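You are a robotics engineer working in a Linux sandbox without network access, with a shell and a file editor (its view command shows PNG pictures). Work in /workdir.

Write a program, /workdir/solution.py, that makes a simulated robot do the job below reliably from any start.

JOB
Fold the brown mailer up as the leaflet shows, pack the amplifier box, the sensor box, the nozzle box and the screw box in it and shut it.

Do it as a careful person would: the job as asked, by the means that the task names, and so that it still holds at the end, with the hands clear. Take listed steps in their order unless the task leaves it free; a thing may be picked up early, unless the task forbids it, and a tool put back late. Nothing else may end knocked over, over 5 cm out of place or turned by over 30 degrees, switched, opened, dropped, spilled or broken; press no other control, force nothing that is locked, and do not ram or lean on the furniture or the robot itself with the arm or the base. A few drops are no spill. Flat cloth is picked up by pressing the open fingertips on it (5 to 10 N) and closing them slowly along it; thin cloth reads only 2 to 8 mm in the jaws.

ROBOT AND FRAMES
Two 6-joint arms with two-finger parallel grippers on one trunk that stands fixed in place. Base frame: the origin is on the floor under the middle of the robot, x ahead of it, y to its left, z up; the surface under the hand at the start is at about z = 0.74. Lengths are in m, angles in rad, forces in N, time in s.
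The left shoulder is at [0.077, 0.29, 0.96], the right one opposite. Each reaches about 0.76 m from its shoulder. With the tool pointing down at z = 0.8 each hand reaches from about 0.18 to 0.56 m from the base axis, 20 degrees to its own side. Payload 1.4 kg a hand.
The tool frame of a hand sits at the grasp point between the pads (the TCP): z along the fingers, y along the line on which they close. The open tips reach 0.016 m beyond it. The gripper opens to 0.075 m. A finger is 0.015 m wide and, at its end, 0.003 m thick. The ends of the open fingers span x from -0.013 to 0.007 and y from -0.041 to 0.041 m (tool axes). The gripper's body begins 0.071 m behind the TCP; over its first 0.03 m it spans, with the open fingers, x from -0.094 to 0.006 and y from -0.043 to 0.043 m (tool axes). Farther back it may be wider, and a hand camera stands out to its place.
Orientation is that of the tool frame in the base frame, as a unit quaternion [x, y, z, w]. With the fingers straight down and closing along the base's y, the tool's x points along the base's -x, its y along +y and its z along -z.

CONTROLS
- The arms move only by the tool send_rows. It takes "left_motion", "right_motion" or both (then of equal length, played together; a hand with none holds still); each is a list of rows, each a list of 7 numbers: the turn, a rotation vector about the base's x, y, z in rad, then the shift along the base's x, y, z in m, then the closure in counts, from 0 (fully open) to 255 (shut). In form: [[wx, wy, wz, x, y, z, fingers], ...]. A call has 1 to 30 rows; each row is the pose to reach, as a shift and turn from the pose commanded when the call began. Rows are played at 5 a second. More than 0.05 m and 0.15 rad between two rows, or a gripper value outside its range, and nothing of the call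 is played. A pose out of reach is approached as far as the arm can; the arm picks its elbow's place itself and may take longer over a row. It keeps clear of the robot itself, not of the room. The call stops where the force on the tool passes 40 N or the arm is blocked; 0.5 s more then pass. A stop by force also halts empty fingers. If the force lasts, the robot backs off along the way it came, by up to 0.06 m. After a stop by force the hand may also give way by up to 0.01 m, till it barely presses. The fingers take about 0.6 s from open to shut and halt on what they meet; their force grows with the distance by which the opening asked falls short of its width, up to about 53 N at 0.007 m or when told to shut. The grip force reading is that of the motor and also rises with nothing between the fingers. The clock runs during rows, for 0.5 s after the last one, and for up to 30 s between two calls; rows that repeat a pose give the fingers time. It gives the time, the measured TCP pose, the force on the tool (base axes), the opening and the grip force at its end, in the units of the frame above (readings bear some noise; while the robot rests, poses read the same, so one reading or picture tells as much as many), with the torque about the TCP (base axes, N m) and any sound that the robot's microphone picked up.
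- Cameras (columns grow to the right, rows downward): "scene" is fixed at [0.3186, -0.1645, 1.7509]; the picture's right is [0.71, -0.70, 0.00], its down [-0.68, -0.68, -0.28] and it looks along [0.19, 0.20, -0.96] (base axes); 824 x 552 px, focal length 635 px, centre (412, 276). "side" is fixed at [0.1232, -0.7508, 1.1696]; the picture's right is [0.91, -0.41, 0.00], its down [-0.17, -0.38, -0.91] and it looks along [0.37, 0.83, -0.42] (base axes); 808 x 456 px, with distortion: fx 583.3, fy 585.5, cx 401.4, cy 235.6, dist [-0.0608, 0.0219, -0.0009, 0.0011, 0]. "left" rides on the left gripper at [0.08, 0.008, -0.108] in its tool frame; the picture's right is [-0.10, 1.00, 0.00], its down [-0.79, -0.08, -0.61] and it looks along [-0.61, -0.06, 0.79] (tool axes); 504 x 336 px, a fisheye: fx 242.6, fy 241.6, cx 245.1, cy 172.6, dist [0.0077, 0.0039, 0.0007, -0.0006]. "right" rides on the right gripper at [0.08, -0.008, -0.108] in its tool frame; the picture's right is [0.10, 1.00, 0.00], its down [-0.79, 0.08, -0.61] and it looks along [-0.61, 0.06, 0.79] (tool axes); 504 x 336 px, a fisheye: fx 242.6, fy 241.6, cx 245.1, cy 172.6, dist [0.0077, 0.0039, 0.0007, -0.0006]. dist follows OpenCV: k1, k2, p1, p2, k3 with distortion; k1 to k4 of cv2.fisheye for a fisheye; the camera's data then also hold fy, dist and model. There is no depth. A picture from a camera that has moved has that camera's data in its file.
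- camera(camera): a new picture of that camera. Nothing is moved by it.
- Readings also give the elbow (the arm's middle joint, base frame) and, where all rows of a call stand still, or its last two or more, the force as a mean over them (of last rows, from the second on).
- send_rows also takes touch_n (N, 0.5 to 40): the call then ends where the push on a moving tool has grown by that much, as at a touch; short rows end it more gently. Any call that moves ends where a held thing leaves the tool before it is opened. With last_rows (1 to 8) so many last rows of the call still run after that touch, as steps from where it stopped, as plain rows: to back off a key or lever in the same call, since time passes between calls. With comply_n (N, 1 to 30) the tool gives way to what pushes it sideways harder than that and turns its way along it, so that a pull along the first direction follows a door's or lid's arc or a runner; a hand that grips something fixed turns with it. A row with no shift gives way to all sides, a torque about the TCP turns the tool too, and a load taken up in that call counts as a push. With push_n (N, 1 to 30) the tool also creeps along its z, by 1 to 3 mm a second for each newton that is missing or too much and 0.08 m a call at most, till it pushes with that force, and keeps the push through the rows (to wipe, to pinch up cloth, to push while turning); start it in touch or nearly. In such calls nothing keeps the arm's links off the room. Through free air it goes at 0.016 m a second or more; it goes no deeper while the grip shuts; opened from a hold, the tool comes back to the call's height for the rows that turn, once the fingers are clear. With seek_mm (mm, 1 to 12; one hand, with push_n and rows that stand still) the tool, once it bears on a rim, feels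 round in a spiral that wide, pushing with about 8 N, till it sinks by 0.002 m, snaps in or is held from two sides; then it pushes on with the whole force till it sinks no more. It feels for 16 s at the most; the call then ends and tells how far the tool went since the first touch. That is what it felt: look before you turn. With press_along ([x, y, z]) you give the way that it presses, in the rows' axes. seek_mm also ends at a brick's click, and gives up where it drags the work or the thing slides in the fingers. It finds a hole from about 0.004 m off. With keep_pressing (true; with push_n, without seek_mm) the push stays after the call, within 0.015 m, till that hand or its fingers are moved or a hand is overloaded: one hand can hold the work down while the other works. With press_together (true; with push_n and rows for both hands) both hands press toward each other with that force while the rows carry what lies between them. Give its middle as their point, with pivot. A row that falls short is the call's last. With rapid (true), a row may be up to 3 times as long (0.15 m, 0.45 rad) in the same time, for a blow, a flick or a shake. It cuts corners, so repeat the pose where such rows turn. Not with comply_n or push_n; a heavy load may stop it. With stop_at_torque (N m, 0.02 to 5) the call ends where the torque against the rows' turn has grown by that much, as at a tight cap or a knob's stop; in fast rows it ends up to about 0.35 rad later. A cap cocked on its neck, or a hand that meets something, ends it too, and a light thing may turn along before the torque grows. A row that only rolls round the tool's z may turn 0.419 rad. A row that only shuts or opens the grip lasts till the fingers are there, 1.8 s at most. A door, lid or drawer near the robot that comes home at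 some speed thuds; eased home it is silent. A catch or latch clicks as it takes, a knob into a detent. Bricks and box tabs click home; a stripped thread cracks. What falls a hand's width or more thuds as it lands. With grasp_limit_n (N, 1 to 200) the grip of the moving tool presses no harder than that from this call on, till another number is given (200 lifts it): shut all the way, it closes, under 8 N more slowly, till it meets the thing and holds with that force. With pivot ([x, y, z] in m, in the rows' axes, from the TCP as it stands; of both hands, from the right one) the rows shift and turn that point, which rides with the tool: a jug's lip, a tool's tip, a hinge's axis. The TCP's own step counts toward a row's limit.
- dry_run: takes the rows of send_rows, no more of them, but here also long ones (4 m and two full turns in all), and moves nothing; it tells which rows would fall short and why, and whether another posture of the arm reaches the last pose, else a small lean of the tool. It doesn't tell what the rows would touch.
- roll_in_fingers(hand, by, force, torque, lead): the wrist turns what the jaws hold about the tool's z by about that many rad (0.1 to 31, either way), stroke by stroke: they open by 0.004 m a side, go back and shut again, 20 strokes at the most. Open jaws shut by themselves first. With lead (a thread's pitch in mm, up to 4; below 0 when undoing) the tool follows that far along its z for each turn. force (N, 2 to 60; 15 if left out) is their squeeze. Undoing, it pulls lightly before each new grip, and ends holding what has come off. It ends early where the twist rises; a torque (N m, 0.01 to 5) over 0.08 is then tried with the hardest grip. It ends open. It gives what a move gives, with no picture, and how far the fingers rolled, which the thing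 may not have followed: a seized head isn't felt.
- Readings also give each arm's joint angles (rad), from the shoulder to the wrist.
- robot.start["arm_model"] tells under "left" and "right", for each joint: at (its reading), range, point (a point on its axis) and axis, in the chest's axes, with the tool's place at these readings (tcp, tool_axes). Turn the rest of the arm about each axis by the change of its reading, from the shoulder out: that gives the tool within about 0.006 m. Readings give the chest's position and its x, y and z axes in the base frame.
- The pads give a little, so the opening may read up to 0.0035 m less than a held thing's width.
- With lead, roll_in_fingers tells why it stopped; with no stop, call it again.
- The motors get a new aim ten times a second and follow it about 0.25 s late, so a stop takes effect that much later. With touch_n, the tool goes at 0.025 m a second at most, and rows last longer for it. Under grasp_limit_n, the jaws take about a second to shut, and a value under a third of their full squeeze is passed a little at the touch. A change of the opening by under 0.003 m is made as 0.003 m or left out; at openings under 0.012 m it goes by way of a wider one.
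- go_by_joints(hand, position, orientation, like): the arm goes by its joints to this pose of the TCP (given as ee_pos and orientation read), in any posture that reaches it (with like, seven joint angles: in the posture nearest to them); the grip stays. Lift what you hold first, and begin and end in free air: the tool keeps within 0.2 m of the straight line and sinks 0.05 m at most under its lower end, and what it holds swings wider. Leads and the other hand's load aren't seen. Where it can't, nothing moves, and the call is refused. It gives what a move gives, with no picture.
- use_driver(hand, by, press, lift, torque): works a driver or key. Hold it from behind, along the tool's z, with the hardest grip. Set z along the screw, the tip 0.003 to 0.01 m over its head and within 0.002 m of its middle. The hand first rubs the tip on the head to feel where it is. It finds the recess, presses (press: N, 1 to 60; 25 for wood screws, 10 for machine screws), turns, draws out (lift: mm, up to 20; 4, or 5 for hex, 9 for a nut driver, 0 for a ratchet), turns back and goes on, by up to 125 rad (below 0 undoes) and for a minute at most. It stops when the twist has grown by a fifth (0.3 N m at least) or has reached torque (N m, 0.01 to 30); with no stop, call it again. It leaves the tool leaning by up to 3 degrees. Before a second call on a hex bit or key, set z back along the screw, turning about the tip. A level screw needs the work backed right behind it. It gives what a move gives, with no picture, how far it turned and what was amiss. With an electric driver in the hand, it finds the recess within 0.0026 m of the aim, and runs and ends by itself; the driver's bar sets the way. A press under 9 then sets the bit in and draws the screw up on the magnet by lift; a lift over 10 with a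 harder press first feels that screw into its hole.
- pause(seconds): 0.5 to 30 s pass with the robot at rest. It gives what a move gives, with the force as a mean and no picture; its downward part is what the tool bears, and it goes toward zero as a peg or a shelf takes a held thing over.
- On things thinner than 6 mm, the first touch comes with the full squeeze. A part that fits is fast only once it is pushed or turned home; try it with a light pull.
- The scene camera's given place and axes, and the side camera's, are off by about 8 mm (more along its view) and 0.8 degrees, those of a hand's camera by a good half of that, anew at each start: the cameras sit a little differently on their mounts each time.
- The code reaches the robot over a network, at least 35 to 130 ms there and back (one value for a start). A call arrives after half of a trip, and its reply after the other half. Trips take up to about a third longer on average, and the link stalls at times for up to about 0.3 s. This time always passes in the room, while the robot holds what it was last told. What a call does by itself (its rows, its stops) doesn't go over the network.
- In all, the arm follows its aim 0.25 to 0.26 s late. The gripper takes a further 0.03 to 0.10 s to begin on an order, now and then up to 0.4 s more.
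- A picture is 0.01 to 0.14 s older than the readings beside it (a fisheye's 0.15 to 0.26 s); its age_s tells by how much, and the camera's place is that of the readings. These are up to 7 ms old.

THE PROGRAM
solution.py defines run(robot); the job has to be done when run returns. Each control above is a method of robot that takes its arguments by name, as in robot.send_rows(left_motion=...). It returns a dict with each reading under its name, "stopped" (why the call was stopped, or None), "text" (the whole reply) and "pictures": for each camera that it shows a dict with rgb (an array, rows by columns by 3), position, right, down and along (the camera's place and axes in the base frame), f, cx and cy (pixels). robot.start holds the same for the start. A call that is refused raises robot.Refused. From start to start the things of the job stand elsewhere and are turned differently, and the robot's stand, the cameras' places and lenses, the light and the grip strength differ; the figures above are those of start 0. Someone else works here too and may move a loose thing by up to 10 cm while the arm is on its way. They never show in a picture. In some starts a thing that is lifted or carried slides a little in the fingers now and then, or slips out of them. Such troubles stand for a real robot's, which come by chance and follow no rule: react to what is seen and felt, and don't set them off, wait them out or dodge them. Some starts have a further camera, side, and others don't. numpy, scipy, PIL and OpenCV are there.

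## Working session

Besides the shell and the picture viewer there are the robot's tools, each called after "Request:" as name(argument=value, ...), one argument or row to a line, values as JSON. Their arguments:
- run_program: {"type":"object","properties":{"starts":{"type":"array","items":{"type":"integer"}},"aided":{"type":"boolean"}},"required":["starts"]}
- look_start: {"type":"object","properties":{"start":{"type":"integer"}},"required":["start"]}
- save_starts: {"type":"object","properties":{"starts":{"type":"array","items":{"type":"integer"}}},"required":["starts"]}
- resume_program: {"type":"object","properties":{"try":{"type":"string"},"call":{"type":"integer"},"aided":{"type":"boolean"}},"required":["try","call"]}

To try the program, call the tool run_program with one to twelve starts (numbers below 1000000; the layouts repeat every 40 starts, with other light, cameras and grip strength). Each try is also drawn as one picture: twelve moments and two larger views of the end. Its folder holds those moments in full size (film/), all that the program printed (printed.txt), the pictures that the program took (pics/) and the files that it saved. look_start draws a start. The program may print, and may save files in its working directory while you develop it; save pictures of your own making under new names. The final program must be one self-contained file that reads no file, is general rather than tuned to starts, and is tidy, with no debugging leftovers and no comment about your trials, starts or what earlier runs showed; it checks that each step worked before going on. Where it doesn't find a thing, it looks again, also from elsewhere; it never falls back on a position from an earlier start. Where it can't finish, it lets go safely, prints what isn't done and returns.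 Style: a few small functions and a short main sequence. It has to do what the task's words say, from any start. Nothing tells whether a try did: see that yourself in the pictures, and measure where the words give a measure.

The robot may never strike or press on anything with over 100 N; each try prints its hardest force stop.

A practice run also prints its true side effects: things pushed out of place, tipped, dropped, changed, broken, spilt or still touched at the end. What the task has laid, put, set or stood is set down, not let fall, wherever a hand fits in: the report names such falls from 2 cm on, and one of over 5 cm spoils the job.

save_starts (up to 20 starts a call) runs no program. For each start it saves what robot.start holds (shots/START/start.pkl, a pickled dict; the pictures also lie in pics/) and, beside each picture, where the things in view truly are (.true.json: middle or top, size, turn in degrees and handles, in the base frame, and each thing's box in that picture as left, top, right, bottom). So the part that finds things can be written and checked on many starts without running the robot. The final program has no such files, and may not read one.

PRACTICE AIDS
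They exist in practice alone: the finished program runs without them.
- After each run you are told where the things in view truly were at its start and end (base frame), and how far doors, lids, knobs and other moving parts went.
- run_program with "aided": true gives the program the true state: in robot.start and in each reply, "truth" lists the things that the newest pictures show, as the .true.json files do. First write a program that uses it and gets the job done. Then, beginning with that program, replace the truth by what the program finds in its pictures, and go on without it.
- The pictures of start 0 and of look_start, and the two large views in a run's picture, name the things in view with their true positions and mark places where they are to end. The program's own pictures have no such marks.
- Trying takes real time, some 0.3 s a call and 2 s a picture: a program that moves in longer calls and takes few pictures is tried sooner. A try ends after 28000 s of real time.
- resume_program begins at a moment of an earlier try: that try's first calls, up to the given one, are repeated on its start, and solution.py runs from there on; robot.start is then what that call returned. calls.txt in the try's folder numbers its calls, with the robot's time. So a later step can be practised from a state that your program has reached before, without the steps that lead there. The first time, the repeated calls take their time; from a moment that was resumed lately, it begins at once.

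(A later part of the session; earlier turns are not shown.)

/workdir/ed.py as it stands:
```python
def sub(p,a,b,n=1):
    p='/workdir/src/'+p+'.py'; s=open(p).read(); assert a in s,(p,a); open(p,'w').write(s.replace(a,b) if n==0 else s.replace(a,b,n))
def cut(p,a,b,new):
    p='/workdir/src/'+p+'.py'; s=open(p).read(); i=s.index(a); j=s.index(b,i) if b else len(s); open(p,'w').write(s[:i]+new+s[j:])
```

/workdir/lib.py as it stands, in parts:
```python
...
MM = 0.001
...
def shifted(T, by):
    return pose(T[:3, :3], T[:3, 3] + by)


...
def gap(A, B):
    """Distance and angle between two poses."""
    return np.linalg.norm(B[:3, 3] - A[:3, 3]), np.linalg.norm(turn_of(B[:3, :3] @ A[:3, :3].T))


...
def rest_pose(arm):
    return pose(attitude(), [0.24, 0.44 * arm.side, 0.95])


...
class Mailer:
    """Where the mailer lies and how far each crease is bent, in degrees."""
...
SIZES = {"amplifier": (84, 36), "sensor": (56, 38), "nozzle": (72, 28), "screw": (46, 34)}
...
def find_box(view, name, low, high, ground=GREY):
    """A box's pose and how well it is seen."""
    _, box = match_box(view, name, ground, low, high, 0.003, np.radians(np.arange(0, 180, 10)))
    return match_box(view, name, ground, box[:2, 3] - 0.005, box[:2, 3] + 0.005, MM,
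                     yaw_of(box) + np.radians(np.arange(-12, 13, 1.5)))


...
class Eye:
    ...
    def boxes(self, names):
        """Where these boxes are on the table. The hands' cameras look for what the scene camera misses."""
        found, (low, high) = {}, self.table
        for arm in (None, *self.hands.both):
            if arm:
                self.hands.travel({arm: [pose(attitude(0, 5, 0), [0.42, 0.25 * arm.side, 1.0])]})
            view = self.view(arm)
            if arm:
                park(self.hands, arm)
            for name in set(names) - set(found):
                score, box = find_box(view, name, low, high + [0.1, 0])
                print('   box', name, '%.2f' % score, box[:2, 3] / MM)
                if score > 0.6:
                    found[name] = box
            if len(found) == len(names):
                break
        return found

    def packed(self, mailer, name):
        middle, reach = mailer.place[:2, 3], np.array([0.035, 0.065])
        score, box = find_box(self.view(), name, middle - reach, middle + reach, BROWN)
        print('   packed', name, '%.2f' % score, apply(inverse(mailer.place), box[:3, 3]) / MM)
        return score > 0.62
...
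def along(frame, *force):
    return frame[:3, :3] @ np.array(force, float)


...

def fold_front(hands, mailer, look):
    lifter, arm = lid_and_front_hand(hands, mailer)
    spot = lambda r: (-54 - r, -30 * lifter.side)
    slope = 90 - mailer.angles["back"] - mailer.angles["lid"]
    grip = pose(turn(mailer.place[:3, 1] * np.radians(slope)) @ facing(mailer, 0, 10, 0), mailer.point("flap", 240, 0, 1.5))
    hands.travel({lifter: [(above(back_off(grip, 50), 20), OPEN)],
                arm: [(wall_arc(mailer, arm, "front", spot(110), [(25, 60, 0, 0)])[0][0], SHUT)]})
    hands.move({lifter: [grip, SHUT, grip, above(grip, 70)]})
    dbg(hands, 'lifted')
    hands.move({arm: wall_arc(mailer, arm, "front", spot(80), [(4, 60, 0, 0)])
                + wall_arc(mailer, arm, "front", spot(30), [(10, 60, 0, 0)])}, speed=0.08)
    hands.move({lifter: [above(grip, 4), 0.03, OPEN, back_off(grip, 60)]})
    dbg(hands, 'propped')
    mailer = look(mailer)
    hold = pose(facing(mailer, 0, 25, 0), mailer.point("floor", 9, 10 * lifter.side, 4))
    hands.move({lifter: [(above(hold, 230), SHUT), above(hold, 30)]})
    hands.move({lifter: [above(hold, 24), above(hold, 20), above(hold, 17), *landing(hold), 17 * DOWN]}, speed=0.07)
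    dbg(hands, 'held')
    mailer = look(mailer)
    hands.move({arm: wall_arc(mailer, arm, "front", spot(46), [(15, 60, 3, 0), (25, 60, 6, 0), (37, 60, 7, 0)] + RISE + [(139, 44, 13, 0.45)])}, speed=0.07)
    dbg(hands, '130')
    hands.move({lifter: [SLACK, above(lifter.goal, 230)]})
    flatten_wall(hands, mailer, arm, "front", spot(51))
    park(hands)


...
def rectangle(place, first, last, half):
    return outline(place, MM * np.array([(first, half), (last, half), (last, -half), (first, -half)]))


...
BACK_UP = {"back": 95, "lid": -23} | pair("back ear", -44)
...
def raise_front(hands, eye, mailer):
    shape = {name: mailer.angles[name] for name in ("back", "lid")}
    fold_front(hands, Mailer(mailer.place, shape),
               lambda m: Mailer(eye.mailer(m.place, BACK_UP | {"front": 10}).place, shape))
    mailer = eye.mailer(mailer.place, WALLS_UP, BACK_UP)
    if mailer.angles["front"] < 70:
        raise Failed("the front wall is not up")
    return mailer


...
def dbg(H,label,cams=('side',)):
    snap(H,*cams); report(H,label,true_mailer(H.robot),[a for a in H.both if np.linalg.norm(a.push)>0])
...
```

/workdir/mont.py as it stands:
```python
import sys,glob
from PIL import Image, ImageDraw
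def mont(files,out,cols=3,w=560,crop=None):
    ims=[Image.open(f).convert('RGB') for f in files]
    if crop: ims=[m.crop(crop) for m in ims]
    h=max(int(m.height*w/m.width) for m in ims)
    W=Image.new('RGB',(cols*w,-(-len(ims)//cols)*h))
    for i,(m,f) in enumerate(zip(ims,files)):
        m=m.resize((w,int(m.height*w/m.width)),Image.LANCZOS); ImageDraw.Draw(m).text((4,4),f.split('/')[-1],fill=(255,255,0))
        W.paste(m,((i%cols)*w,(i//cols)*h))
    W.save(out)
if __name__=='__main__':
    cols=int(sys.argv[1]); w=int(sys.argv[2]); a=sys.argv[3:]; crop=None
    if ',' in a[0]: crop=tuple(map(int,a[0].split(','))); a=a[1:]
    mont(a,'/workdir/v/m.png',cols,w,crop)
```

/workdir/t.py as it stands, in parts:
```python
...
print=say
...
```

```bash
cd /workdir; cat src/i_pack.py src/j_close.py; cat exp.py src/dev.py
```

```text
# ---------------------------------------------------------------- the small boxes

# For each box: how it is turned in the hand, the hand's lean, and its way in as u, v and height in mm.
# On its way the sensor box pushes the amplifier box aside.
SLOTS = {"amplifier": (0, 28, [(0, 34, 18), (2, 34, 0)]),
         "sensor": (90, 36, [(10, -23, 18), (10, -23, 3), (6, -12, 3), (6, 6, 3), (27, 4, 2), (27, 4, 0)]),
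         "nozzle": (0, 28, [(2, -50, 18), (2, -45, 0)]),
         "screw": (90, 19, [(-14, 3, 24), (-19, 3, 0)])}
GRIP_HEIGHT = 3


def by_joints(arm, T, start=None):
    """Waypoints for a long way through free air, on which no joint winds up against its stop."""
    first, last = arm.solve(arm.goal if start is None else start)[0], arm.solve(T, arm.home)[0]
    ends = [arm.forward(q) for q in (first, last)]
    shares = np.linspace(0, 1, 2 + int(np.abs(last - first).max() / 0.3))[1:-1]
    return [pose(arm.forward(first + t * (last - first))[:3, :3], between(*ends, t)[:3, 3]) for t in shares] + [T]


def reaches(arm, T, margin):
    near = np.linalg.norm(apply(T, [-0.044, 0, -0.18]) - arm.points[1]) < 0.57 - 0.15 * margin
    return near and all(reach_margin(arm, above(T, height)) > margin for height in (0, 80))


def hold(turned_by, lean):
    """A hand's pose in a box's frame."""
    return at(turned(np.eye(4), turned_by), 0, 0, GRIP_HEIGHT, 0, lean, 0)


def span(name, turned_by):
    return MM * SIZES[name][turned_by % 180 == 0]


def packing_holds(name):
    turned_by, lean, _ = SLOTS[name]
    return [(turned_by + flip, lean) for flip in (0, 180)]


def any_holds(name):
    turns = [SLOTS[name][0] + by for by in (0, 180, 90, 270) if span(name, SLOTS[name][0] + by) < 0.06]
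    return [(turned_by, lean) for lean in (28, 10, 45, 56) for turned_by in turns]


def grips(hands, box, holds, skews=(0,), margins=(0.15,)):
    """The arms that reach a box with one of these holds, the nearer one first. A box that is
    taken askew turns straight between the fingers."""
    arms = sorted(hands.both, key=lambda arm: -arm.side * box[1, 3])
    for skew, margin, arm, held in product(skews, margins, arms, holds):
        if reaches(arm, turned(box, skew) @ hold(*held), margin):
            yield arm, held, turned(box, skew) @ hold(*held)


def holds(arm, width):
    return abs(arm.width - width) < 0.005


def take_box(hands, eye, arm, name, box, grip, width):
    """Pick a box up, if it is still there when the hand arrives."""
    hands.travel({arm: [(arm.goal, min(OPEN, width + 0.03))] + by_joints(arm, above(grip, 80)) + [above(grip, 45)]})
    score, seen = find_box(eye.view(arm), name, box[:2, 3] - 0.02, box[:2, 3] + 0.02)
    print('   hand sees', name, '%.2f' % score, (seen[:2, 3] - box[:2, 3]) / MM)
    if score < 0.45 or gap(seen, box)[0] > 0.014:
        return False
    grip = shifted(grip, 0.35 * (seen - box)[:3, 3])
    hands.move({arm: [above(grip, 30), above(grip, 20), above(grip, 10), above(grip, 4), grip]})
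    hands.move({arm: [SHUT, grip, grip, grip]}, grasp_limit_n=22)
    return holds(arm, width) and not hands.move({arm: [above(grip, 80)]}, carrying=True)


def put_box(hands, arm, width, way, via=()):
    """Carry a box to the beginning of a way down, follow that and let go."""
    for T in (*via, above(way[0], 62)):
        if hands.travel({arm: by_joints(arm, T)}, carrying=True) or not holds(arm, width):
            return False
    if (hands.move({arm: [above(way[0], 25)]}, speed=0.1, carrying=True)
            or hands.move({arm: [*way, 1.5 * DOWN]}, speed=0.045, carrying=True)):
        return False
    arm.opening = arm.width - 0.002
    hands.move({arm: [width + 0.005, (way[-1], SLACK), above(way[-1], 14), above(way[-1], 85)]}, grasp_limit_n=200)
    return True


def straight_down(T):
    return [above(T, 18), T]


def move_box(hands, eye, arm, name, box, grip, width, way, via=()):
    """Take a box and put it down elsewhere. If the way is barred, it goes back to where it was."""
    done = take_box(hands, eye, arm, name, box, grip, width) and put_box(hands, arm, width, way, via)
    if not done and arm.opening == SHUT and holds(arm, width):
        put_box(hands, arm, width, straight_down(grip), [above(arm.goal, 60)])
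    lifted = above(arm.goal, max(0.0, TABLE + 0.09 - arm.goal[2, 3]) / MM)
    hands.move({arm: [min(OPEN, width + 0.01), lifted]}, grasp_limit_n=200)
    if done and via:
        hands.travel({arm: list(via)})
    park(hands, arm)
    return done


def outline(place, corners):
    return apply(place, np.c_[corners, np.zeros(len(corners))])[:, :2]


def rectangle(place, first, last, half):
    return outline(place, MM * np.array([(first, half), (last, half), (last, -half), (first, -half)]))


def busy_zones(blank, sideways, upright):
    """The parts of the table over which the mailer or the hands pass while it is folded."""
    zones = [outline(pose(between(blank, sideways, t)[:3, :3], between(blank, sideways, min(1, t + ahead))[:3, 3]), OUTLINE)
             for t in np.linspace(0, 1, 10) for ahead in (0, 0.3)]
    zones += [rectangle(between(sideways, upright, t), -90, 90, 220) for t in np.linspace(0, 1, 5)]
    return zones + [rectangle(sideways, -200, 340, 55), rectangle(upright, -70, 70, 320), rectangle(upright, 0, 300, 150)]


def room(zones, point):
    return -max(within(zone, point) for zone in zones)


def radius(name):
    return MM * np.hypot(*SIZES[name]) / 2


def parking_places(eye, zones, name, boxes):
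    """Spots on the table that are clear of the zones and of the other boxes, the best first."""
    low, high = eye.table
    middle = flat(high[0], (low[1] + high[1]) / 2, 0)
    zones = zones + [rectangle(middle, -20, 300, 200)]
    spots = []
    for spot in product(np.arange(low[0] + 0.06, high[0] + 0.1, 0.02), np.arange(low[1] + 0.055, high[1] - 0.05, 0.02)):
        free = min([room(zones, np.array(spot))] + [np.linalg.norm(box[:2, 3] - spot) - radius(other) - 0.01
                                                   for other, box in boxes.items() if other != name]) - radius(name)
        if free > -0.02:
            spots.append((0.05 * np.linalg.norm(boxes[name][:2, 3] - spot) - min(free, 0.02), spot))
    return [spot for _, spot in sorted(spots)]


def set_aside(hands, eye, zones, name, boxes):
    """Move a box to a spot outside the zones, from where it can be packed."""
    options = list(islice(grips(hands, boxes[name], any_holds(name), (0, 15, -15, 30, -30), (0.12, 0.05)), 4))
    for spot in parking_places(eye, zones, name, boxes):
        for (arm, held, grip), yaw in product(options, (0, 40, -40)):
            box = flat(*spot, np.radians(yaw - held[0]))
            if (arm.side * spot[1] > -0.15 and reaches(arm, box @ hold(*held), 0.12)
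                    and any(grips(hands, box, packing_holds(name), margins=(0.2,)))):
                print('park', name, arm.name, np.array(spot) / MM)
                return move_box(hands, eye, arm, name, boxes[name], grip, span(name, held[0]),
                                straight_down(box @ hold(*held)))
    raise Failed(f"there is no place for the {name} box")


def in_the_way(hands, zones, boxes):
    return [name for name, box in boxes.items() if room(zones, box[:2, 3]) < radius(name)
            or not any(grips(hands, box, packing_holds(name)))]


def stow(hands, eye, mailer, name, box):
    """Put a box in its place in the mailer, or first to where the hand can take it as it has to."""
    for arm, held, grip in grips(hands, box, packing_holds(name), (0, 15, -15), (0.15, 0.06)):
        way = [at(mailer.place, u, v, CARD / MM + GRIP_HEIGHT + height, 0, held[1], 0) for u, v, height in SLOTS[name][2]]
        via = pose(way[0][:3, :3], apply(mailer.place, [-0.015, 0.23 * arm.side, 0.1]))
        return move_box(hands, eye, arm, name, box, grip, span(name, held[0]), way, [via])
    others = list(SLOTS)[list(SLOTS).index(name):]
    set_aside(hands, eye, [rectangle(mailer.place, -100, 300, 170)], name, eye.boxes(others) | {name: box})
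    return False


# ---------------------------------------------------------------- wings, flap and lid

def sideways(mailer, side, inward, forward, yaw=90):
    """The attitude of a hand that comes from one side, with its closing line across the front wall."""
    return mailer.place[:3, :3] @ turn([0, -np.radians(forward), 0]) @ attitude(-yaw * side, inward, -90 * side)


def near_finger(shape, panel, spot, R, side, opening, force):
    """A waypoint on which the finger nearer to the robot pushes a panel on, and into the jaws once it is past upright."""
    push = force * shape.bent({panel: min(shape.angles[panel], 95)}).normal(panel)
    return pose(R, shape.point(panel, *spot) + R[:, 1] * side * opening * MM / 2), opening * MM, push


def front_grip(mailer, arm):
    return pose(sideways(mailer, arm.side, 57, 0), apply(mailer.place, MM * np.array([-54, 48 * arm.side, 47])))


def hold_front(hands, mailer, arm):
    T = front_grip(mailer, arm)
    hands.travel({arm: [(above(back_off(T, 130), 60), 0.03), above(back_off(T, 20), 40)]})
    hands.move({arm: [T, SHUT, T, T, 12 * DOWN]}, speed=0.08)


def leave_front(hands, mailer, arm):
    T = front_grip(mailer, arm)
    hands.move({arm: [SLACK, 0.025, above(back_off(T, 40), 15), above(back_off(T, 150), 40)]})


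# The lid's angle and the wing's or flap's, the opening, the hand's lean inward and forward, its yaw, and the push.
WING = [(-18, 25, 70, 58, -5, 90, 0), (-18, 55, 60, 58, -5, 90, 1), (-18, 80, 45, 58, -8, 90, 3.5), (-20, 105, 47, 58, -10, 90, 5),
        (-20, 125, 39, 58, -12, 90, 6), (-18, 150, 24, 58, -14, 90, 5), (-16, 178, 3, 58, -14, 90, 2)]
WING_BACK = [(-14, 150, 30, 58, -14, 90, 0), (-16, 110, 60, 58, -10, 90, 0), (-18, 70, 60, 58, -5, 90, 0)]
FLAP = [(-30, 35, 60, 30, 15, 90, 0), (-5, 60, 70, 30, 12, 90, 2), (8, 72, 75, 30, 8, 90, 4), (14, 86, 75, 30, 4, 90, 6),
        (16, 100, 60, 30, 0, 90, 7), (20, 112, 47, 30, 0, 90, 6), (25, 122, 39, 30, 0, 90, 2)]


def lid_path(mailer, side, panel, spot, rows):
    return [near_finger(mailer.bent({"lid": lid, panel: angle}), panel, spot, sideways(mailer, side, *attitude_), side, opening, force)
            for lid, angle, opening, *attitude_, force in rows]


def wing_grip(mailer, side, lid, angle):
    shape, wing = mailer.bent({"lid": lid, ("wing", side): angle}), ("wing", side)
    R = shape.frame(wing)[:3, :3] @ turn([0, np.pi / 2, 0]) @ attitude(-90 * side, 55, -90 * side)
    return pose(R, shape.point(wing, 156, 97 * side, 1.5))


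def bend_wing(hands, mailer, arm):
    """Pinch a wing and wrench it round, so that it stays about half folded."""
    grip = lambda lid, angle: wing_grip(mailer, arm.side, lid, angle)
    first, last = grip(mailer.angles["lid"], 0), grip(-18, 60)
    hands.travel({arm: [(above(back_off(first, 130), 20), OPEN), back_off(first, 60)]})
    hands.move({arm: [first, 0.03, SHUT, first, *[grip(-18, angle) for angle in (20, 45, 70, 92, 112)]]})
    dbg(hands, 'wrenched', ('side', arm.name))
    hands.move({arm: [grip(-18, 85), last, 0.045, back_off(last, 75)]})


def fold_wing(hands, mailer, arm):
    side = arm.side
    path, back = (lid_path(mailer, side, ("wing", side), (166, 114 * side), rows) for rows in (WING, WING_BACK))
    first, last = path[0][0], back[-1][0]
    hands.travel({arm: [(back_off(first, 50), 0.07)]})
    hands.move({arm: path}, speed=0.08)
    dbg(hands, 'flat')
    hands.move({arm: back + [back_off(last, 60), above(back_off(last, 130), 40)]})


def wrench_path(mailer, side):
    return [(pose(sideways(mailer, side, 28, max(0, lid + flap)), shape.point("flap", 232, 33 * side, 1.5)), -force * shape.normal("lid"))
            for lid, flap, force in ((mailer.angles["lid"], 0, 0), (-26, 28, 2), (-32, 55, 4), (-38, 80, 5), (-42, 104, 5), (-32, 60, 0))
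            for shape in [mailer.bent({"lid": lid, "flap": flap})]]


def bend_flap(hands, mailer, arm):
    path = wrench_path(mailer, arm.side)
    first, last = path[0][0], path[-1][0]
    hands.travel({arm: [(above(back_off(first, 90), 10), OPEN), back_off(first, 60)]})
    hands.move({arm: [first, 0.03, (path[1][0], SHUT), path[1], *path[2:-1]]})
    dbg(hands, 'wrenched')
    hands.move({arm: [path[-1], 0.05, back_off(last, 70)]})


def carry_path(mailer, side):
    """Waypoints on which the jaws hold flap and lid in a V and take the flap's edge in behind the front wall."""
    path = []
    for lid, force in ((25, 3), (40, 5), (55, 5), (63, 5), (70, 5)):
        shape = mailer.bent({"lid": lid, "flap": 122})
        ends = shape.point("flap", 253, 30 * side), shape.point("lid", 181, 30 * side)
        path.append((pose(sideways(mailer, side, 30, 0.8 * (lid - 25)), np.mean(ends, 0)),
                     force * DOWN))
    return path


def shut_lid(hands, mailer, arm):
    side = arm.side
    path = lid_path(mailer, side, "flap", (253, 30 * side), FLAP)
    hands.travel({arm: [(above(path[0][0], 45), 0.06)]})
    hands.move({arm: path}, speed=0.08)
    dbg(hands, 'V')
    leave_front(hands, mailer, hands.other(arm))
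    hands.move({arm: carry_path(mailer, side)}, speed=0.06)
    dbg(hands, 'in')
    hands.move({arm: press_lid_path(mailer, side)}, speed=0.05)
    dbg(hands, 'shut')
    hands.robot.pause(seconds=20)
    hands.move({arm: [SLACK, above(arm.goal, 10)]}, speed=0.03)
    park(hands)


def press_lid_path(mailer, side):
    path = []
    for lid, opening, forward, force in ((71, 43, 22, 4), (73, 56, 4, 5), (82, 58, -3, 6), (90, 58, 0, 8), (90, 58, 0, 14)):
        shape, R = mailer.bent({"lid": lid}), sideways(mailer, side, 25, forward)
        path.append((pose(R, shape.point("lid", 181, 30 * side) - R[:, 1] * side * opening * MM / 2), opening * MM, force * shape.normal("lid")))
    return path
import traceback,time
UNTIL=7
def run(robot):
    t0=time.time(); k=-1
    try:
        if 'CKPT' in globals():
            H,X=load(robot); eye,m,first=X['eye'],X['m'],X['stage']
        else:
            H=Hands(Spy(robot)); view,blank=calibrate(H); eye=Eye(H,view,blank); m=Mailer(blank); first=0
            eye.places=work_places(eye,blank); print('table',eye.table[0]/MM,'offsets',[np.degrees(a.offset) for a in H.both])
        for k in range(first,min(UNTIL,len(STEPS))):
            save(H,str(k),eye=eye,m=m,stage=k); print('====',k,STEPS[k].__name__,'t %.0f real %.0f'%(H.robot.time,time.time()-t0))
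            m=STEPS[k](H,eye,m)
        save(H,str(k+1),eye=eye,m=m,stage=k+1); say('END',LOG[-2][:300])
    except Exception as e:
        print(traceback.format_exc()); say('FAILED',k,repr(e)[:300])
    finally:
        flush(); say('real %.0f'%(time.time()-t0))
# ---- dev only
import pickle, base64, zlib
np.set_printoptions(precision=1, suppress=True, linewidth=200)
class Spy:
    def __init__(s, robot, n=0):
        s.r, s.n, s.start, s.Refused, s.T, s.log, s.last = robot, n, robot.start, robot.Refused, {}, [], robot.start
        s.time = 0; s.note(robot.start)
    def note(s, r):
        for t in r.get('truth', []): s.T[t['name'].replace('brown mailer ', '')] = dict(t, n=s.n)
    def __getattr__(s, k):
        def f(**a):
            s.n += 1
            r = getattr(s.r, k)(**a); s.note(r)
            if 'left_force' in r: s.last = r
            s.time = r.get('time_s', s.time)
            if r.get('stopped'): print('  STOP', s.n, k, r['stopped'][:75])
            odd = [l for l in r['text'].split('\n') if k != 'camera' and not l.startswith(('left_', 'right_', 'chest', 'time_s', 'left joints', 'right joints', 'stops so far', 'stopped in'))]
            if odd: print('  TXT', s.n, odd)
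            return r
        return f
SHORT = {'front wall':'F','back wall':'B','lid':'lid','tuck flap':'flap'}
for _s in ('left','right'):
    for _a,_b in (('front ear','fe'),('back ear','be'),('outer wall','o'),('wall top','t'),('inner wall','i'),('lid wing','w')): SHORT[_s+' '+_a]=_s[0].upper()+_b
def true_mailer(spy):
    b = spy.T['brown mailer']; return flat(*b['centre'][:2], np.radians(b['yaw'] + 90))
def report(H, label='', M=None, arms=()):
    spy = H.robot; b = spy.T.get('brown mailer')
    s = ' '.join(f"{SHORT[k]}={t['now']:.0f}" + ('' if t['n'] == spy.n else '?') for k, t in spy.T.items() if k in SHORT and abs(t['now']) > .6)
    print(f'[{spy.n}] {label}:', s, '|', b and (b['centre'], b['yaw'] + 90, b['tilt']))
    for a in arms:
        print('     ', a.name, 'tip', apply(inverse(M), a.true_pose()[:3, 3]) / MM, 'goal', apply(inverse(M), a.goal[:3, 3]) / MM, 'F', a.force @ M[:3, :3], 'w %.1f' % (a.width / MM), 'g %.1f' % spy.last[a.name+'_finger_force'], 'rot %.1f' % np.degrees(gap(a.goal, a.true_pose())[1]))
def snap(H, *names):
    k = H.robot.n
    for n in names:
        p = H.picture(n); cv2.imwrite(f's{k:03d}_{n}.jpg', p['rgb'][..., ::-1], [cv2.IMWRITE_JPEG_QUALITY, 95])
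LOG=[]; LOOKS_LOG=[]; say=print
def print(*a):
    LOG.append(' '.join(map(str,a)))
def flush():
    open('log.txt','w').write('\n'.join(LOG)+'\n'); pickle.dump(LOOKS_LOG,open('looks.pkl','wb'))
def save(H, name, **extra):
    if 'eye' in extra: extra['eye']={k:v for k,v in extra['eye'].__dict__.items() if k!='hands'}
    if 'm' in extra: extra['m']=(extra['m'].place,extra['m'].angles)
    d = dict(n=H.robot.n, arms=[a.__dict__ for a in H.both], extra=extra, T=H.robot.T)
    pickle.dump(d, open(f'ck_{name}.pkl', 'wb')); print('checkpoint', name, H.robot.n)
def load(robot):
    d = min((pickle.loads(zlib.decompress(base64.b64decode(c))) for c in CKPT), key=lambda d: sum(
        np.linalg.norm((a['reading']@inverse(TO_TIP))[:3,3]-robot.start[a['name']+'_ee_pos']) for a in d['arms']))
    H = Hands.__new__(Hands); H.robot = Spy(robot, d['n']); H.heard = ''; H.robot.T = d['T']
    H.both = tuple(Arm.__new__(Arm) for _ in range(2)); H.left, H.right = H.both
    for a, x in zip(H.both, d['arms']): a.push = SLACK; a.lapsed = False; a.lost = True; a.bearing = FINGERTIPS; a.__dict__.update(x); a.base=a.base if a.base.ndim==2 else pose(p=a.base)
    X=d['extra']
    if 'eye' in X: e=Eye.__new__(Eye); e.__dict__.update(X['eye']); e.hands=H; X['eye']=e; X['m']=Mailer(*X['m'])
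    return H, X
def trace(H, M, cuts, cams=(), minlen=4):
    """Split the next long moves at these waypoint numbers and report."""
    def move(paths, **k):
        n = max(map(len, paths.values()))
        if n < minlen: return Hands.move(H, paths, **k)
        cs = [0] + [c for c in cuts if c < n] + [n]
        for a, b in zip(cs, cs[1:]):
            r = Hands.move(H, {arm: p[a:b] or [arm.goal] for arm, p in paths.items()}, **k)
            if cams: snap(H, *cams)
            report(H, 'wp%d' % b, M, list(paths))
            if r: return r
    H.move = move
def untrace(H): H.__dict__.pop('move', None)
KEYS = {'F':'front','B':'back','lid':'lid','flap':'flap'}
for _s,_g in (('L',1),('R',-1)):
    for _a,_b in (('fe','front ear'),('be','back ear'),('o','outer'),('t','top'),('i','inner'),('w','wing')): KEYS[_s+_a]=(_b,_g)
def truth(H, *cams):
    snap(H, *(cams or ('scene','side'))); spy=H.robot
    return Mailer(true_mailer(spy), {KEYS[SHORT[k]]: t['now'] for k, t in spy.T.items() if k in SHORT})
def dbg(H,label,cams=('side',)):
    snap(H,*cams); report(H,label,true_mailer(H.robot),[a for a in H.both if np.linalg.norm(a.push)>0])
def res(H,a,label):
    print('   ',H.robot.n,a.name,label,'miss',(a.true_pose()[:3,3]-a.goal[:3,3])/MM,'dq',np.round(np.degrees(a.goal_joints-a.offset-a.joints),2).tolist(),'lead',np.round(np.degrees(a.lead),1).tolist(),'w %.1f g %.1f'%(a.width/MM,H.robot.last[a.name+'_finger_force']))
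NAMES={v:k for k,v in KEYS.items()}
_mailer=Eye.mailer
def mailer_logged(eye,place,*shapes):
    m=_mailer(eye,place,*shapes); H=eye.hands; spy=H.robot
    LOOKS_LOG.append(dict(n=spy.n,place=place,shapes=shapes,joints=[a.joints for a in H.both],got=(m.place,m.angles),T=dict(spy.T),t=spy.time))
    out=f'[{spy.n}] SEE q{eye.quality:.2f} {m.place[:2,3]/MM} {np.degrees(yaw_of(m.place)):.1f}'
    if 'brown mailer' in spy.T:
        t=true_mailer(spy); out+=f' err {(m.place[:2,3]-t[:2,3])/MM} {np.degrees(wrap(yaw_of(m.place)-yaw_of(t))):.1f}'
    ta={KEYS[SHORT[k]]: t for k, t in spy.T.items() if k in SHORT}
    for k,a in m.angles.items():
        t=ta.get(k)
        if k!='floor' and (abs(a)>8 or (t and abs(t['now'])>8)): out+=f" {NAMES[k]}={a:.0f}"+(f"/{t['now']:.0f}"+'?'*(t['n']!=spy.n) if t else '')
    print(out+box_report(H)); return m
Eye.mailer=mailer_logged

def dbg_shots(H,seen,shots,blank,fit):
    spy=H.robot; t=true_mailer(spy) if 'brown mailer' in spy.T else None
    pickle.dump(dict(seen={a.name:v for a,v in seen.items()},arms=[a.__dict__ for a in H.both],blank=blank,fit=fit,true=t),open('cal.pkl','wb'))
    for a in H.both:
        e=np.array([(fit@c@inverse(a.lens))[:3,3]-a.forward(q+a.offset)[:3,3] for q,c in seen[a]])/MM
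        print('cal',a.name,len(seen[a]),'/',len(shots[a]),'rms',np.sqrt((e**2).mean(0)),'max %.1f'%np.abs(e).max(),np.degrees(a.offset))
def box_report(H):
    spy=H.robot; out=''
    if 'brown mailer' not in spy.T: return out
    M=true_mailer(spy)
    for k,t in spy.T.items():
        if k.endswith(' box'):
            p=apply(inverse(M),t['centre'])/MM
            if abs(p[0])<70 and abs(p[1])<100: out+=f" {k[:3]}({p[0]:.0f},{p[1]:.0f},{p[2]:.0f},{np.degrees(wrap(np.radians(t['yaw'])-yaw_of(M),np.pi)):.0f},t{t['tilt']})"
    return out
```

```bash
cd /workdir; cat t.py; cat ed.py; cat lg.py; cat mk.py; cat sim.py
```

```text
from refit import *
import lib,time
print=say
TB=pickle.load(open('tables.pkl','rb'))
class E: pass
def fake(hands, eye, arm, name, box, grip, width, way, via=()):
    lib._last=(arm,grip,way[-1]); return True
lib.move_box=fake
for i in range(30):
    st=geo.start(i); T=geo.truth(i)
    class R: start=st
    H=Hands(R); b=T['brown mailer']; blank=flat(*b['centre'][:2],np.radians(b['yaw']+90))
    e=E(); e.table=TB[i]; P=work_places(e,blank); zones=busy_zones(blank,*P)
    boxes={n:flat(*T[n+' box']['centre'][:2],np.radians(T[n+' box']['yaw'])) for n in SLOTS if n+' box' in T}
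    out=f'{i} looks {[len(list(look_poses(a,blank))) for a in H.both]}'; t0=time.time()
    for n in in_the_way(H,zones,boxes):
        try:
            set_aside(H,e,zones,n,boxes); arm,grip,goal=lib._last; boxes[n]=goal@inverse(grip)@boxes[n]
            out+=f' {n[:3]}:{arm.name[0]}({boxes[n][0,3]/MM:.0f},{boxes[n][1,3]/MM:.0f}|{(room(zones,boxes[n][:2,3])-radius(n))/MM:.0f})'
        except Failed as x: out+=f' {n[:3]}:FAIL'
    print(out,'%.0fs'%(time.time()-t0))
def sub(p,a,b,n=1):
    p='/workdir/src/'+p+'.py'; s=open(p).read(); assert a in s,(p,a); open(p,'w').write(s.replace(a,b) if n==0 else s.replace(a,b,n))
def cut(p,a,b,new):
    p='/workdir/src/'+p+'.py'; s=open(p).read(); i=s.index(a); j=s.index(b,i) if b else len(s); open(p,'w').write(s[:i]+new+s[j:])
# usage: lg.py RUN start from_stage [to_stage]: condensed log
import sys,re
run,st,a=sys.argv[1:4]; b=sys.argv[4] if len(sys.argv)>4 else a; k=-1
for l in open(f'/workdir/runs/{run}_start{st}/log.txt'):
    if l.startswith('===='): k=int(l.split()[1])
    if int(a)<=k<=int(b) and not l.startswith(('checkpoint',)):
        l=re.sub(r' (?:[LR](?:fe|be|o)|F|B)=(?:8[89]|9[012])(?:/(?:8[89]|9[012]))?\??(?= |$)','',l.rstrip())
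        if k>=8 : l=re.sub(r' [LR][ti]=\S+','',l)
        if k>8: l=re.sub(r' (amp|sen|noz|scr)\(\S+','',l)
        print(re.sub(r' +',' ',l)[:210])
# usage: mk.py exp.py [checkpoint.pkl ...]
import sys,glob,base64,zlib,pickle
s=''.join(open(f).read() for f in sorted(glob.glob('/workdir/src/[a-z]_*.py')))
open('/workdir/lib.py','w').write(s+open('/workdir/src/dev.py').read())
if len(sys.argv)>1:
    s+=open('/workdir/src/dev.py').read()
    if len(sys.argv)>2:
        bs=[open(f,'rb').read() for f in sys.argv[2:]]
        s+=f"CKPT={[base64.b64encode(zlib.compress(b)) for b in bs]!r}\n"; print('resume at call',[pickle.loads(b)['n'] for b in bs])
    s+=open(sys.argv[1]).read(); compile(s,'s','exec'); open('/workdir/solution.py','w').write(s)
from lib import *
from scipy.spatial import ConvexHull
import pickle, itertools
def _box(x,y,z): return np.array(list(itertools.product(x,y,z)),float)
def _cyl(c,r,z): return np.array([(c+r*np.cos(a),r*np.sin(a),k) for a in np.arange(8)*np.pi/4 for k in z])
def solids(opening,side):
    out={}
    secs=[(0,-6,1.5),(-25,-27,5.5),(-52,-50,16),(-60,-68,20),(-72,-94,24),(-87,-94,24)]
    for s in (1,-1):
        for i,(a,b) in enumerate(zip(secs,secs[1:])):
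            out[f'f{"+-"[s<0]}{i}']=np.array([(x,s*(opening/MM/2+y),z) for z,x0,t in (a,b) for x in (x0,5) for y in (0,t)])
    out['body']=_box((-94,6),(-43,43),(-87,-117)); out['wrist']=_cyl(-44,30,(-117,-215))
    out['cam']=_box((66,98),(8*side-14,8*side+14),(-116,-152)); out['rod']=np.r_[_box((-20,),(-5,5),(-145,-158)),_box((70,),(8*side-5,8*side+5),(-126,-138))]
    return out
_c={}
def hulls(opening,side):
    k=(round(opening,4),side)
    if k not in _c: _c[k]={n:(p*MM,ConvexHull(p*MM).equations) for n,p in solids(opening,side).items()}
    return _c[k]
def _grid(poly,step=3):
    poly=np.array(poly,float); lo,hi=poly.min(0),poly.max(0)
    P=[(u,v) for u in np.arange(lo[0],hi[0],step*2) for v in np.arange(lo[1],hi[1],step*2) if within(poly*MM,np.array([u,v])*MM)>0]
    for a,b in zip(poly,np.roll(poly,-1,0)): P+=list(np.linspace(a,b,int(np.linalg.norm(b-a)/step)+2))
    return np.c_[np.array(P),np.full(len(P),1.5)]*MM
GRID={n:_grid(p[3]) for n,p in PANELS.items()}
NAME={v:k for k,v in KEYS.items()}|{'floor':'floor'}
def sd(T,opening,side,P):
    Q=apply(inverse(T),P); best=(9,'')
    for n,(p,e) in hulls(opening,side).items():
        d=(Q@e[:,:3].T+e[:,3]).max(1).min()
        if d<best[0]: best=(d,n)
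    return best
def links(arm,q):
    T,ax,pt=arm.chain(q); pt=apply(arm.base,pt); c=pt[4]-.0395*ax[4]
    return {'motor':(c+.04*ax[4],c+.075*ax[4],.036),'link':(pt[3],pt[4],.036),'fore':(pt[2],pt[3],.04)}
def seg(P,a,b):
    t=np.clip((P-a)@(b-a)/((b-a)@(b-a)),0,1); return np.linalg.norm(P-a-t[:,None]*(b-a),axis=1).min()
def clear(T,opening,side,m,limit=8,extra={}):
    r={}
    for n in PANELS:
        P=apply(m.frame(n),GRID[n]); d,w=min([sd(T,opening,side,P)]+[(seg(P,a,b)-rad,k) for k,(a,b,rad) in extra.items()]); d=d/MM-1.5
        if d<limit: r[NAME[n]]=f'{d:.0f}{w}'
    d,w=min((apply(T,p)[:,2].min()-TABLE,n) for n,(p,e) in hulls(opening,side).items())
    if d/MM<limit: r['table']=f'{d/MM:.0f}{w}'
    return r
def cloud(T,opening,side):
    P=[]
    for p,e in hulls(opening,side).values():
        for a,b in itertools.combinations(p,2): P+=list(np.linspace(a,b,4))
    return apply(T,np.array(P))
def hand_gap(A,a,B,b): return min(sd(A,a,1,cloud(B,b,-1)),sd(B,b,-1,cloud(A,a,1)))[0]/MM
def arms(ck='runs/047_start8/ck_turn.pkl'):
    d=pickle.load(open(ck,'rb')); A=[Arm.__new__(Arm) for _ in range(2)]
    for a,x in zip(A,d['arms']): a.push=SLACK; a.bearing=FINGERTIPS; a.__dict__.update(x)
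    return A
def told(arm,T,push=SLACK):
    q,e=arm.solve(T,arm.home if not hasattr(arm,'_q') else arm._q); arm._q=q; arm.goal_joints=q; arm.lead=np.zeros(6)
    tips,axes,points=arm.chain(q)
    margin=np.degrees(np.minimum(q-arm.offset-arm.limits[:,0],arm.limits[:,1]-q+arm.offset))
    return arm.forward(q+np.cross(axes,tips[:3,3]-points)@push/STIFFNESS),e/MM,margin.min()
def check(arm,items,other=None,limit=8):
    """items: (waypoint, mailer, label)"""
    last=(None,0.0,SLACK)
    for w,m,label in items:
        last=waypoint(last,w); T,o,f=last; C,e,mg=told(arm,T,f); s=''
        if other is not None:
            a=(C,o,*other) if arm.side>0 else (*other,C,o); s='gap %.0f'%hand_gap(*a)
        print(label,'ik %.0f mg %.0f'%(e,mg),s,clear(T,o,arm.side,m,limit,links(arm,arm._q)))
def draw(scenes,out='v/m.png',size=380,scale=.95,views=((0,0),(90,0),(0,90),(35,30))):
    rows=[]
    for m,hs in scenes:
        row=[]
        for az,el in views:
            img=np.full((size,size,3),255,np.uint8); a,e=np.radians([az,el])
            look=np.array([np.cos(a)*np.cos(e),np.sin(a)*np.cos(e),-np.sin(e)]); right=np.array([np.sin(a),-np.cos(a),0]); down=np.cross(look,right)
            c=m.place[:3,3]+[0,0,.08]; pr=lambda P: np.int32(np.c_[(P-c)@right,(P-c)@down]/MM*scale+size/2)
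            for n,p in PANELS.items(): cv2.polylines(img,[pr(apply(m.frame(n),np.c_[np.array(p[3]),np.full(len(p[3]),1.5)]*MM))],True,(30,90,170),1,cv2.LINE_AA)
            for T,o,s in hs:
                for p,_ in hulls(o,s).values(): cv2.polylines(img,[cv2.convexHull(pr(apply(T,p)))],True,(200,60,0) if s>0 else (0,130,0),1,cv2.LINE_AA)
            row.append(img)
        rows.append(np.hstack(row))
    cv2.imwrite(out,np.vstack(rows))
```

```bash
cd /workdir; cat > /tmp/e.py <<'EOF'
from ed import *
sub('d_calib','[0.24, 0.44 * arm.side, 0.95]','[0.16, 0.5 * arm.side, 0.95]')
cut('f_look','            for name in set(names) - set(found):','    def packed(','''            matches = {name: find_box(view, name, low, high + [0.1, 0]) for name in SIZES.keys() - found.keys()}
            for name, (score, box) in sorted(matches.items(), key=lambda match: -match[1][0]):
                print('   box', name, '%.2f' % score, box[:2, 3] / MM)
                if score > 0.6 and all(gap(box, other)[0] > 0.025 for other in found.values()):
                    found[name] = box
            if found.keys() >= set(names):
                break
        return {name: found[name] for name in names if name in found}

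''')
sub('g_fold','def fold_front(hands, mailer, look):','def fold_front(hands, mailer):')
sub('g_fold','''    dbg(hands, 'propped')
    mailer = look(mailer)
''','''    dbg(hands, 'propped')
    mailer = Mailer(shifted(mailer.place, along(mailer.place, 0.017, 0, 0)), mailer.angles)
''')
sub('g_fold','''    dbg(hands, 'held')
    mailer = look(mailer)
''','''    dbg(hands, 'held')
''')
sub('k_main','''    fold_front(hands, Mailer(mailer.place, shape),
               lambda m: Mailer(eye.mailer(m.place, BACK_UP | {"front": 10}).place, shape))
''','''    fold_front(hands, Mailer(mailer.place, shape))
''')
sub('i_pack','''    return zones + [rectangle(sideways, -200, 340, 55), rectangle(upright''','''    zones += [rectangle(sideways, -200, 340, 55), rectangle(shifted(sideways, [0.055, 0, 0]), -255, 0, 75)]
    return zones + [rectangle(upright''')
EOF
python3 /tmp/e.py; python3 mk.py; python3 t.py; for s in 0 1 5 8; do python3 lg.py 085 $s 10; done
```

```text
0 looks [14, 14] sen:l(656,223|17) noz:r(496,-377|23) scr:r(596,-357|21) 6s
1 looks [11, 13] amp:l(578,226|21) sen:l(518,326|24) noz:r(498,-374|20) 1s
2 looks [12, 12] amp:l(656,256|27) sen:FAIL scr:r(616,-404|76) 2s
3 looks [14, 13] amp:l(542,399|38) noz:r(522,-261|-4) 1s
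4 looks [13, 13] sen:l(313,390|37) noz:r(633,-310|24) scr:r(613,-230|-4) 2s
5 looks [12, 12] noz:r(633,-280|24) scr:r(613,-220|-11) 1s
6 looks [14, 14] sen:l(591,365|20) noz:r(551,-255|11) scr:r(611,-215|12) 3s
7 looks [12, 12] amp:l(628,259|63) sen:l(548,219|4) 1s
8 looks [14, 14] amp:l(543,316|20) sen:l(323,376|22) noz:r(623,-344|28) scr:r(623,-244|16) 1s
9 looks [14, 14] amp:l(362,401|35) noz:r(642,-239|23) 1s
10 looks [13, 13] amp:l(623,276|33) sen:l(563,356|12) scr:r(603,-324|83) 5s
11 looks [13, 13] amp:l(587,256|29) sen:l(647,196|12) noz:r(647,-284|33) 1s
12 looks [13, 13] amp:l(654,256|27) sen:l(654,176|-11) noz:r(614,-304|20) 1s
13 looks [14, 14] amp:l(605,265|22) sen:l(645,185|1) noz:r(425,-395|36) scr:r(605,-355|25) 7s
14 looks [12, 12] amp:l(319,395|29) sen:l(599,355|23) noz:r(619,-225|31) scr:r(539,-265|26) 1s
15 looks [14, 13] amp:l(530,350|30) sen:l(610,250|23) noz:r(330,-390|31) scr:r(470,-370|22) 2s
16 looks [13, 13] amp:l(324,386|20) sen:l(584,266|24) noz:r(624,-354|123) 1s
17 looks [14, 14] amp:l(450,395|29) sen:l(610,295|41) noz:r(630,-285|21) scr:r(590,-225|-14) 2s
18 looks [14, 14] amp:l(552,295|13) noz:r(352,-385|26) scr:r(492,-365|21) 1s
19 looks [13, 12] amp:l(323,394|28) scr:r(583,-306|31) 1s
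20 looks [14, 14] sen:l(660,212|28) noz:r(500,-368|14) scr:r(620,-288|21) 1s
21 looks [12, 13] amp:l(529,280|23) sen:l(629,220|36) 1s
22 looks [14, 14] amp:l(660,319|44) scr:r(520,-321|19) 1s
23 looks [12, 12] noz:r(654,-253|27) scr:r(594,-233|-6) 2s
24 looks [14, 14] amp:l(559,297|21) sen:l(379,377|23) noz:r(639,-263|28) scr:r(599,-323|1) 2s
25 looks [13, 13] sen:l(425,382|28) noz:r(525,-278|26) scr:r(605,-218|36) 1s
26 looks [13, 13] amp:l(414,404|38) noz:r(554,-256|20) scr:r(614,-316|96) 4s
27 looks [14, 14] amp:l(417,404|38) noz:r(637,-256|21) scr:r(597,-316|-2) 2s
28 looks [12, 13] amp:l(531,295|25) sen:l(651,255|71) noz:r(631,-285|64) scr:r(511,-365|21) 2s
29 looks [12, 11] amp:l(557,253|29) sen:l(657,213|29) scr:r(297,-387|32) 1s
==== 10 shut t 884 real 1290
[337] wrenched: Lw=92 lid=-34 flap=98 Rw=97 | ([0.445, 0.009, 0.741], 4.0, 0)
 left tip [119.7 18.8 153.2] goal [113.9 14.1 144.6] F [-2.5 2.8 5.9] w 2.0 g 53.3 rot 2.4
 right tip [-54.8 -63.7 41.2] goal [-53.2 -62.5 47. ] F [ 1.2 -0.5 13.7] w 2.6 g 53.1 rot 0.6
[341] V: Lw=92 lid=-30 flap=61 Rw=97 | ([0.446, 0.009, 0.741], 4.0, 0)
 left tip [ 94.1 -17.4 127.2] goal [ 10.1 13.9 125.3] F [ 9.2 -3. 4.2] w 38.9 g 1.6 rot 11.6
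 right tip [-55.6 -64.1 41.5] goal [-54.2 -62.4 47. ] F [ 0.9 1.1 13. ] w 2.6 g 53.3 rot 0.7
[344] in: Lw=92 lid=-36 flap=60 Rw=97 | ([0.388, -0.02, 0.742], 5.0, 0)
 left tip [106.4 -9.3 111.2] goal [38. 39. 72.2] F [ 0.7 4.7 18.4] w 40.5 g 9.9 rot 37.1
[346] shut: Lw=91 lid=-78 flap=66 Rw=97 | ([0.356, -0.042, 0.741], 15.0, 0)
 left tip [125.1 -21.5 70.4] goal [61.7 49. 61. ] F [ 2.9 3.8 24.2] w 58.0 g 12.0 rot 14.4
[350] SEE q0.97 [384.5 -47.6] 18.6 err [ 3.5 -14.6] -2.4 B=85/91? lid=-22/-75? flap=0/66? Lw=96/91? Rw=90/97
==== 10 shut t 919 real 1324
[334] wrenched: Rw=91 lid=-30 flap=93 Lw=90 | ([0.442, -0.005, 0.741], -8.0, 0)
 left tip [108.6 37.5 149.1] goal [106.5 31.5 144.6] F [-2.3 -0.3 8.3] w 2.0 g 50.8 rot 1.4
 right tip [-59.1 -54.2 42.4] goal [-57.7 -51. 47. ] F [ 0.6 0.2 13.5] w 2.4 g 51.2 rot 0.9
[338] V: Rw=91 lid=37 flap=109 Lw=90 | ([0.442, -0.005, 0.741], -8.0, 0)
 left tip [ -4.8 28.8 126.2] goal [ 3.8 27.6 125.3] F [ 8.6 -2.3 3.6] w 39.6 g 0.5 rot 2.0
 right tip [-59.3 -54.5 41.8] goal [-57.7 -51. 47. ] F [ 0.6 -0.7 15.1] w 2.4 g 51.6 rot 0.7
[341] in: Rw=91 lid=60 flap=103 Lw=90 | ([0.459, -0.012, 0.741], -9.0, 0)
 left tip [-39.7 26. 88.5] goal [-47.3 31.1 72.2] F [ 0.3 0.6 12. ] w 38.8 g 5.6 rot 3.3
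[343] shut: Rw=91 lid=87 flap=42 Lw=89 | ([0.447, -0.001, 0.741], -7.0, 0)
 left tip [-61.3 29. 63. ] goal [-52.4 23.4 61. ] F [-0.5 0.3 16.3] w 58.8 g 0.1 rot 1.8
[347] SEE q0.97 [444.1 -2.9] -6.7 err [-3.9 -1.9] 0.3 lid=85/81? flap=84/49? Lw=90/89? Rw=90/91
==== 10 shut t 869 real 1222
[326] wrenched: Lw=90 lid=-28 flap=50 Rw=90 | ([0.437, -0.001, 0.741], -5.0, 0)
 left tip [127.2 30.7 153.9] goal [119.3 34. 144.6] F [-0.5 -2.5 4.5] w 5.0 g 57.3 rot 45.4
 right tip [-45.6 -53.5 41.8] goal [-43.7 -51. 47. ] F [ 1.8 1.3 12.9] w 2.4 g 57.0 rot 1.8
 STOP 329 send_rows stopped in row 14 (left hand): the force on the tool passed its limit at 40
[330] V: Lw=90 lid=3 flap=22 Rw=90 | ([0.436, 0.002, 0.743], -4.0, 1)
 right tip [-44.2 -52. 45.8] goal [-43.3 -53.1 47. ] F [-0.4 0.1 -0.2] w 2.4 g 56.5 rot 1.4
[333] in: Lw=90 lid=44 flap=24 Rw=90 | ([0.444, -0.01, 0.741], -3.0, 0)
 left tip [-9.1 33.5 91.5] goal [-22.6 36.9 72.2] F [-1.9 3.9 10.8] w 60.3 g 2.0 rot 3.6
[335] shut: Lw=90 lid=78 flap=-55 Rw=90 | ([0.442, -0.011, 0.741], -2.0, 0)
 left tip [-29.5 35.1 72.2] goal [-39.5 38.9 61. ] F [ 2.8 -0.8 15.9] w 56.6 g 3.2 rot 2.8
[341] SEE q0.98 [450. -14.5] -0.5 err [12. -4.5] -0.5 lid=90/72? flap=90/-46? Lw=90/90? Rw=90/90
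==== 10 shut t 894 real 1225
[356] wrenched: Lw=89 lid=-38 flap=101 Rw=90? | ([0.426, 0.005, 0.741], 4.0, 0)
 left tip [112.4 42.1 143. ] goal [109.5 36.4 144.6] F [-0.3 -2.1 6.8] w 2.1 g 50.6 rot 1.2
 right tip [-57.3 -48.5 42.7] goal [-54.9 -45.9 47. ] F [ 1.4 -0.6 15. ] w 2.3 g 51.0 rot 0.8
[360] V: Lw=89 lid=36 flap=107 Rw=90 | ([0.426, 0.005, 0.741], 4.0, 0)
 left tip [ -2. 35.8 127.7] goal [ 6.7 32.6 125.3] F [ 4.4 -2.1 4.3] w 38.6 g 1.5 rot 2.2
 right tip [-57.3 -48.2 42.9] goal [-54.9 -45.9 47. ] F [ 0.5 -0.3 16.7] w 2.3 g 51.2 rot 0.6
[363] in: Lw=89 lid=84 flap=69 Rw=90 | ([0.438, 0.011, 0.741], 3.0, 0)
 left tip [-52.5 36.1 57.9] goal [-38.9 26.5 72.2] F [-1.5 1.2 10.8] w 38.6 g 0.9 rot 3.8
[365] shut: Lw=89 lid=87 flap=39 Rw=90 | ([0.438, 0.011, 0.741], 3.0, 0)
 left tip [-65.8 35.4 62.2] goal [-58.4 26. 61. ] F [-3.3 2.1 16.9] w 58.8 g 0.0 rot 2.3
[369] SEE q0.97 [428.9 12.6] 4.0 err [-10.1 2.6] 1.0 B=84/91? lid=90/81? flap=90/47? Lw=90/89 Rw=90/90
```

```bash
cd /workdir; ls runs/085_start0/s33[6-9]* runs/085_start0/s34*; python3 mont.py 2 800 runs/085_start0/s336_side.jpg runs/085_start0/s340_side.jpg runs/085_start1/s337_side.jpg runs/085_start1/s340_side.jpg
```

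```text
runs/085_start0/s336_side.jpg
runs/085_start0/s340_side.jpg
runs/085_start0/s343_side.jpg
runs/085_start0/s345_side.jpg
```

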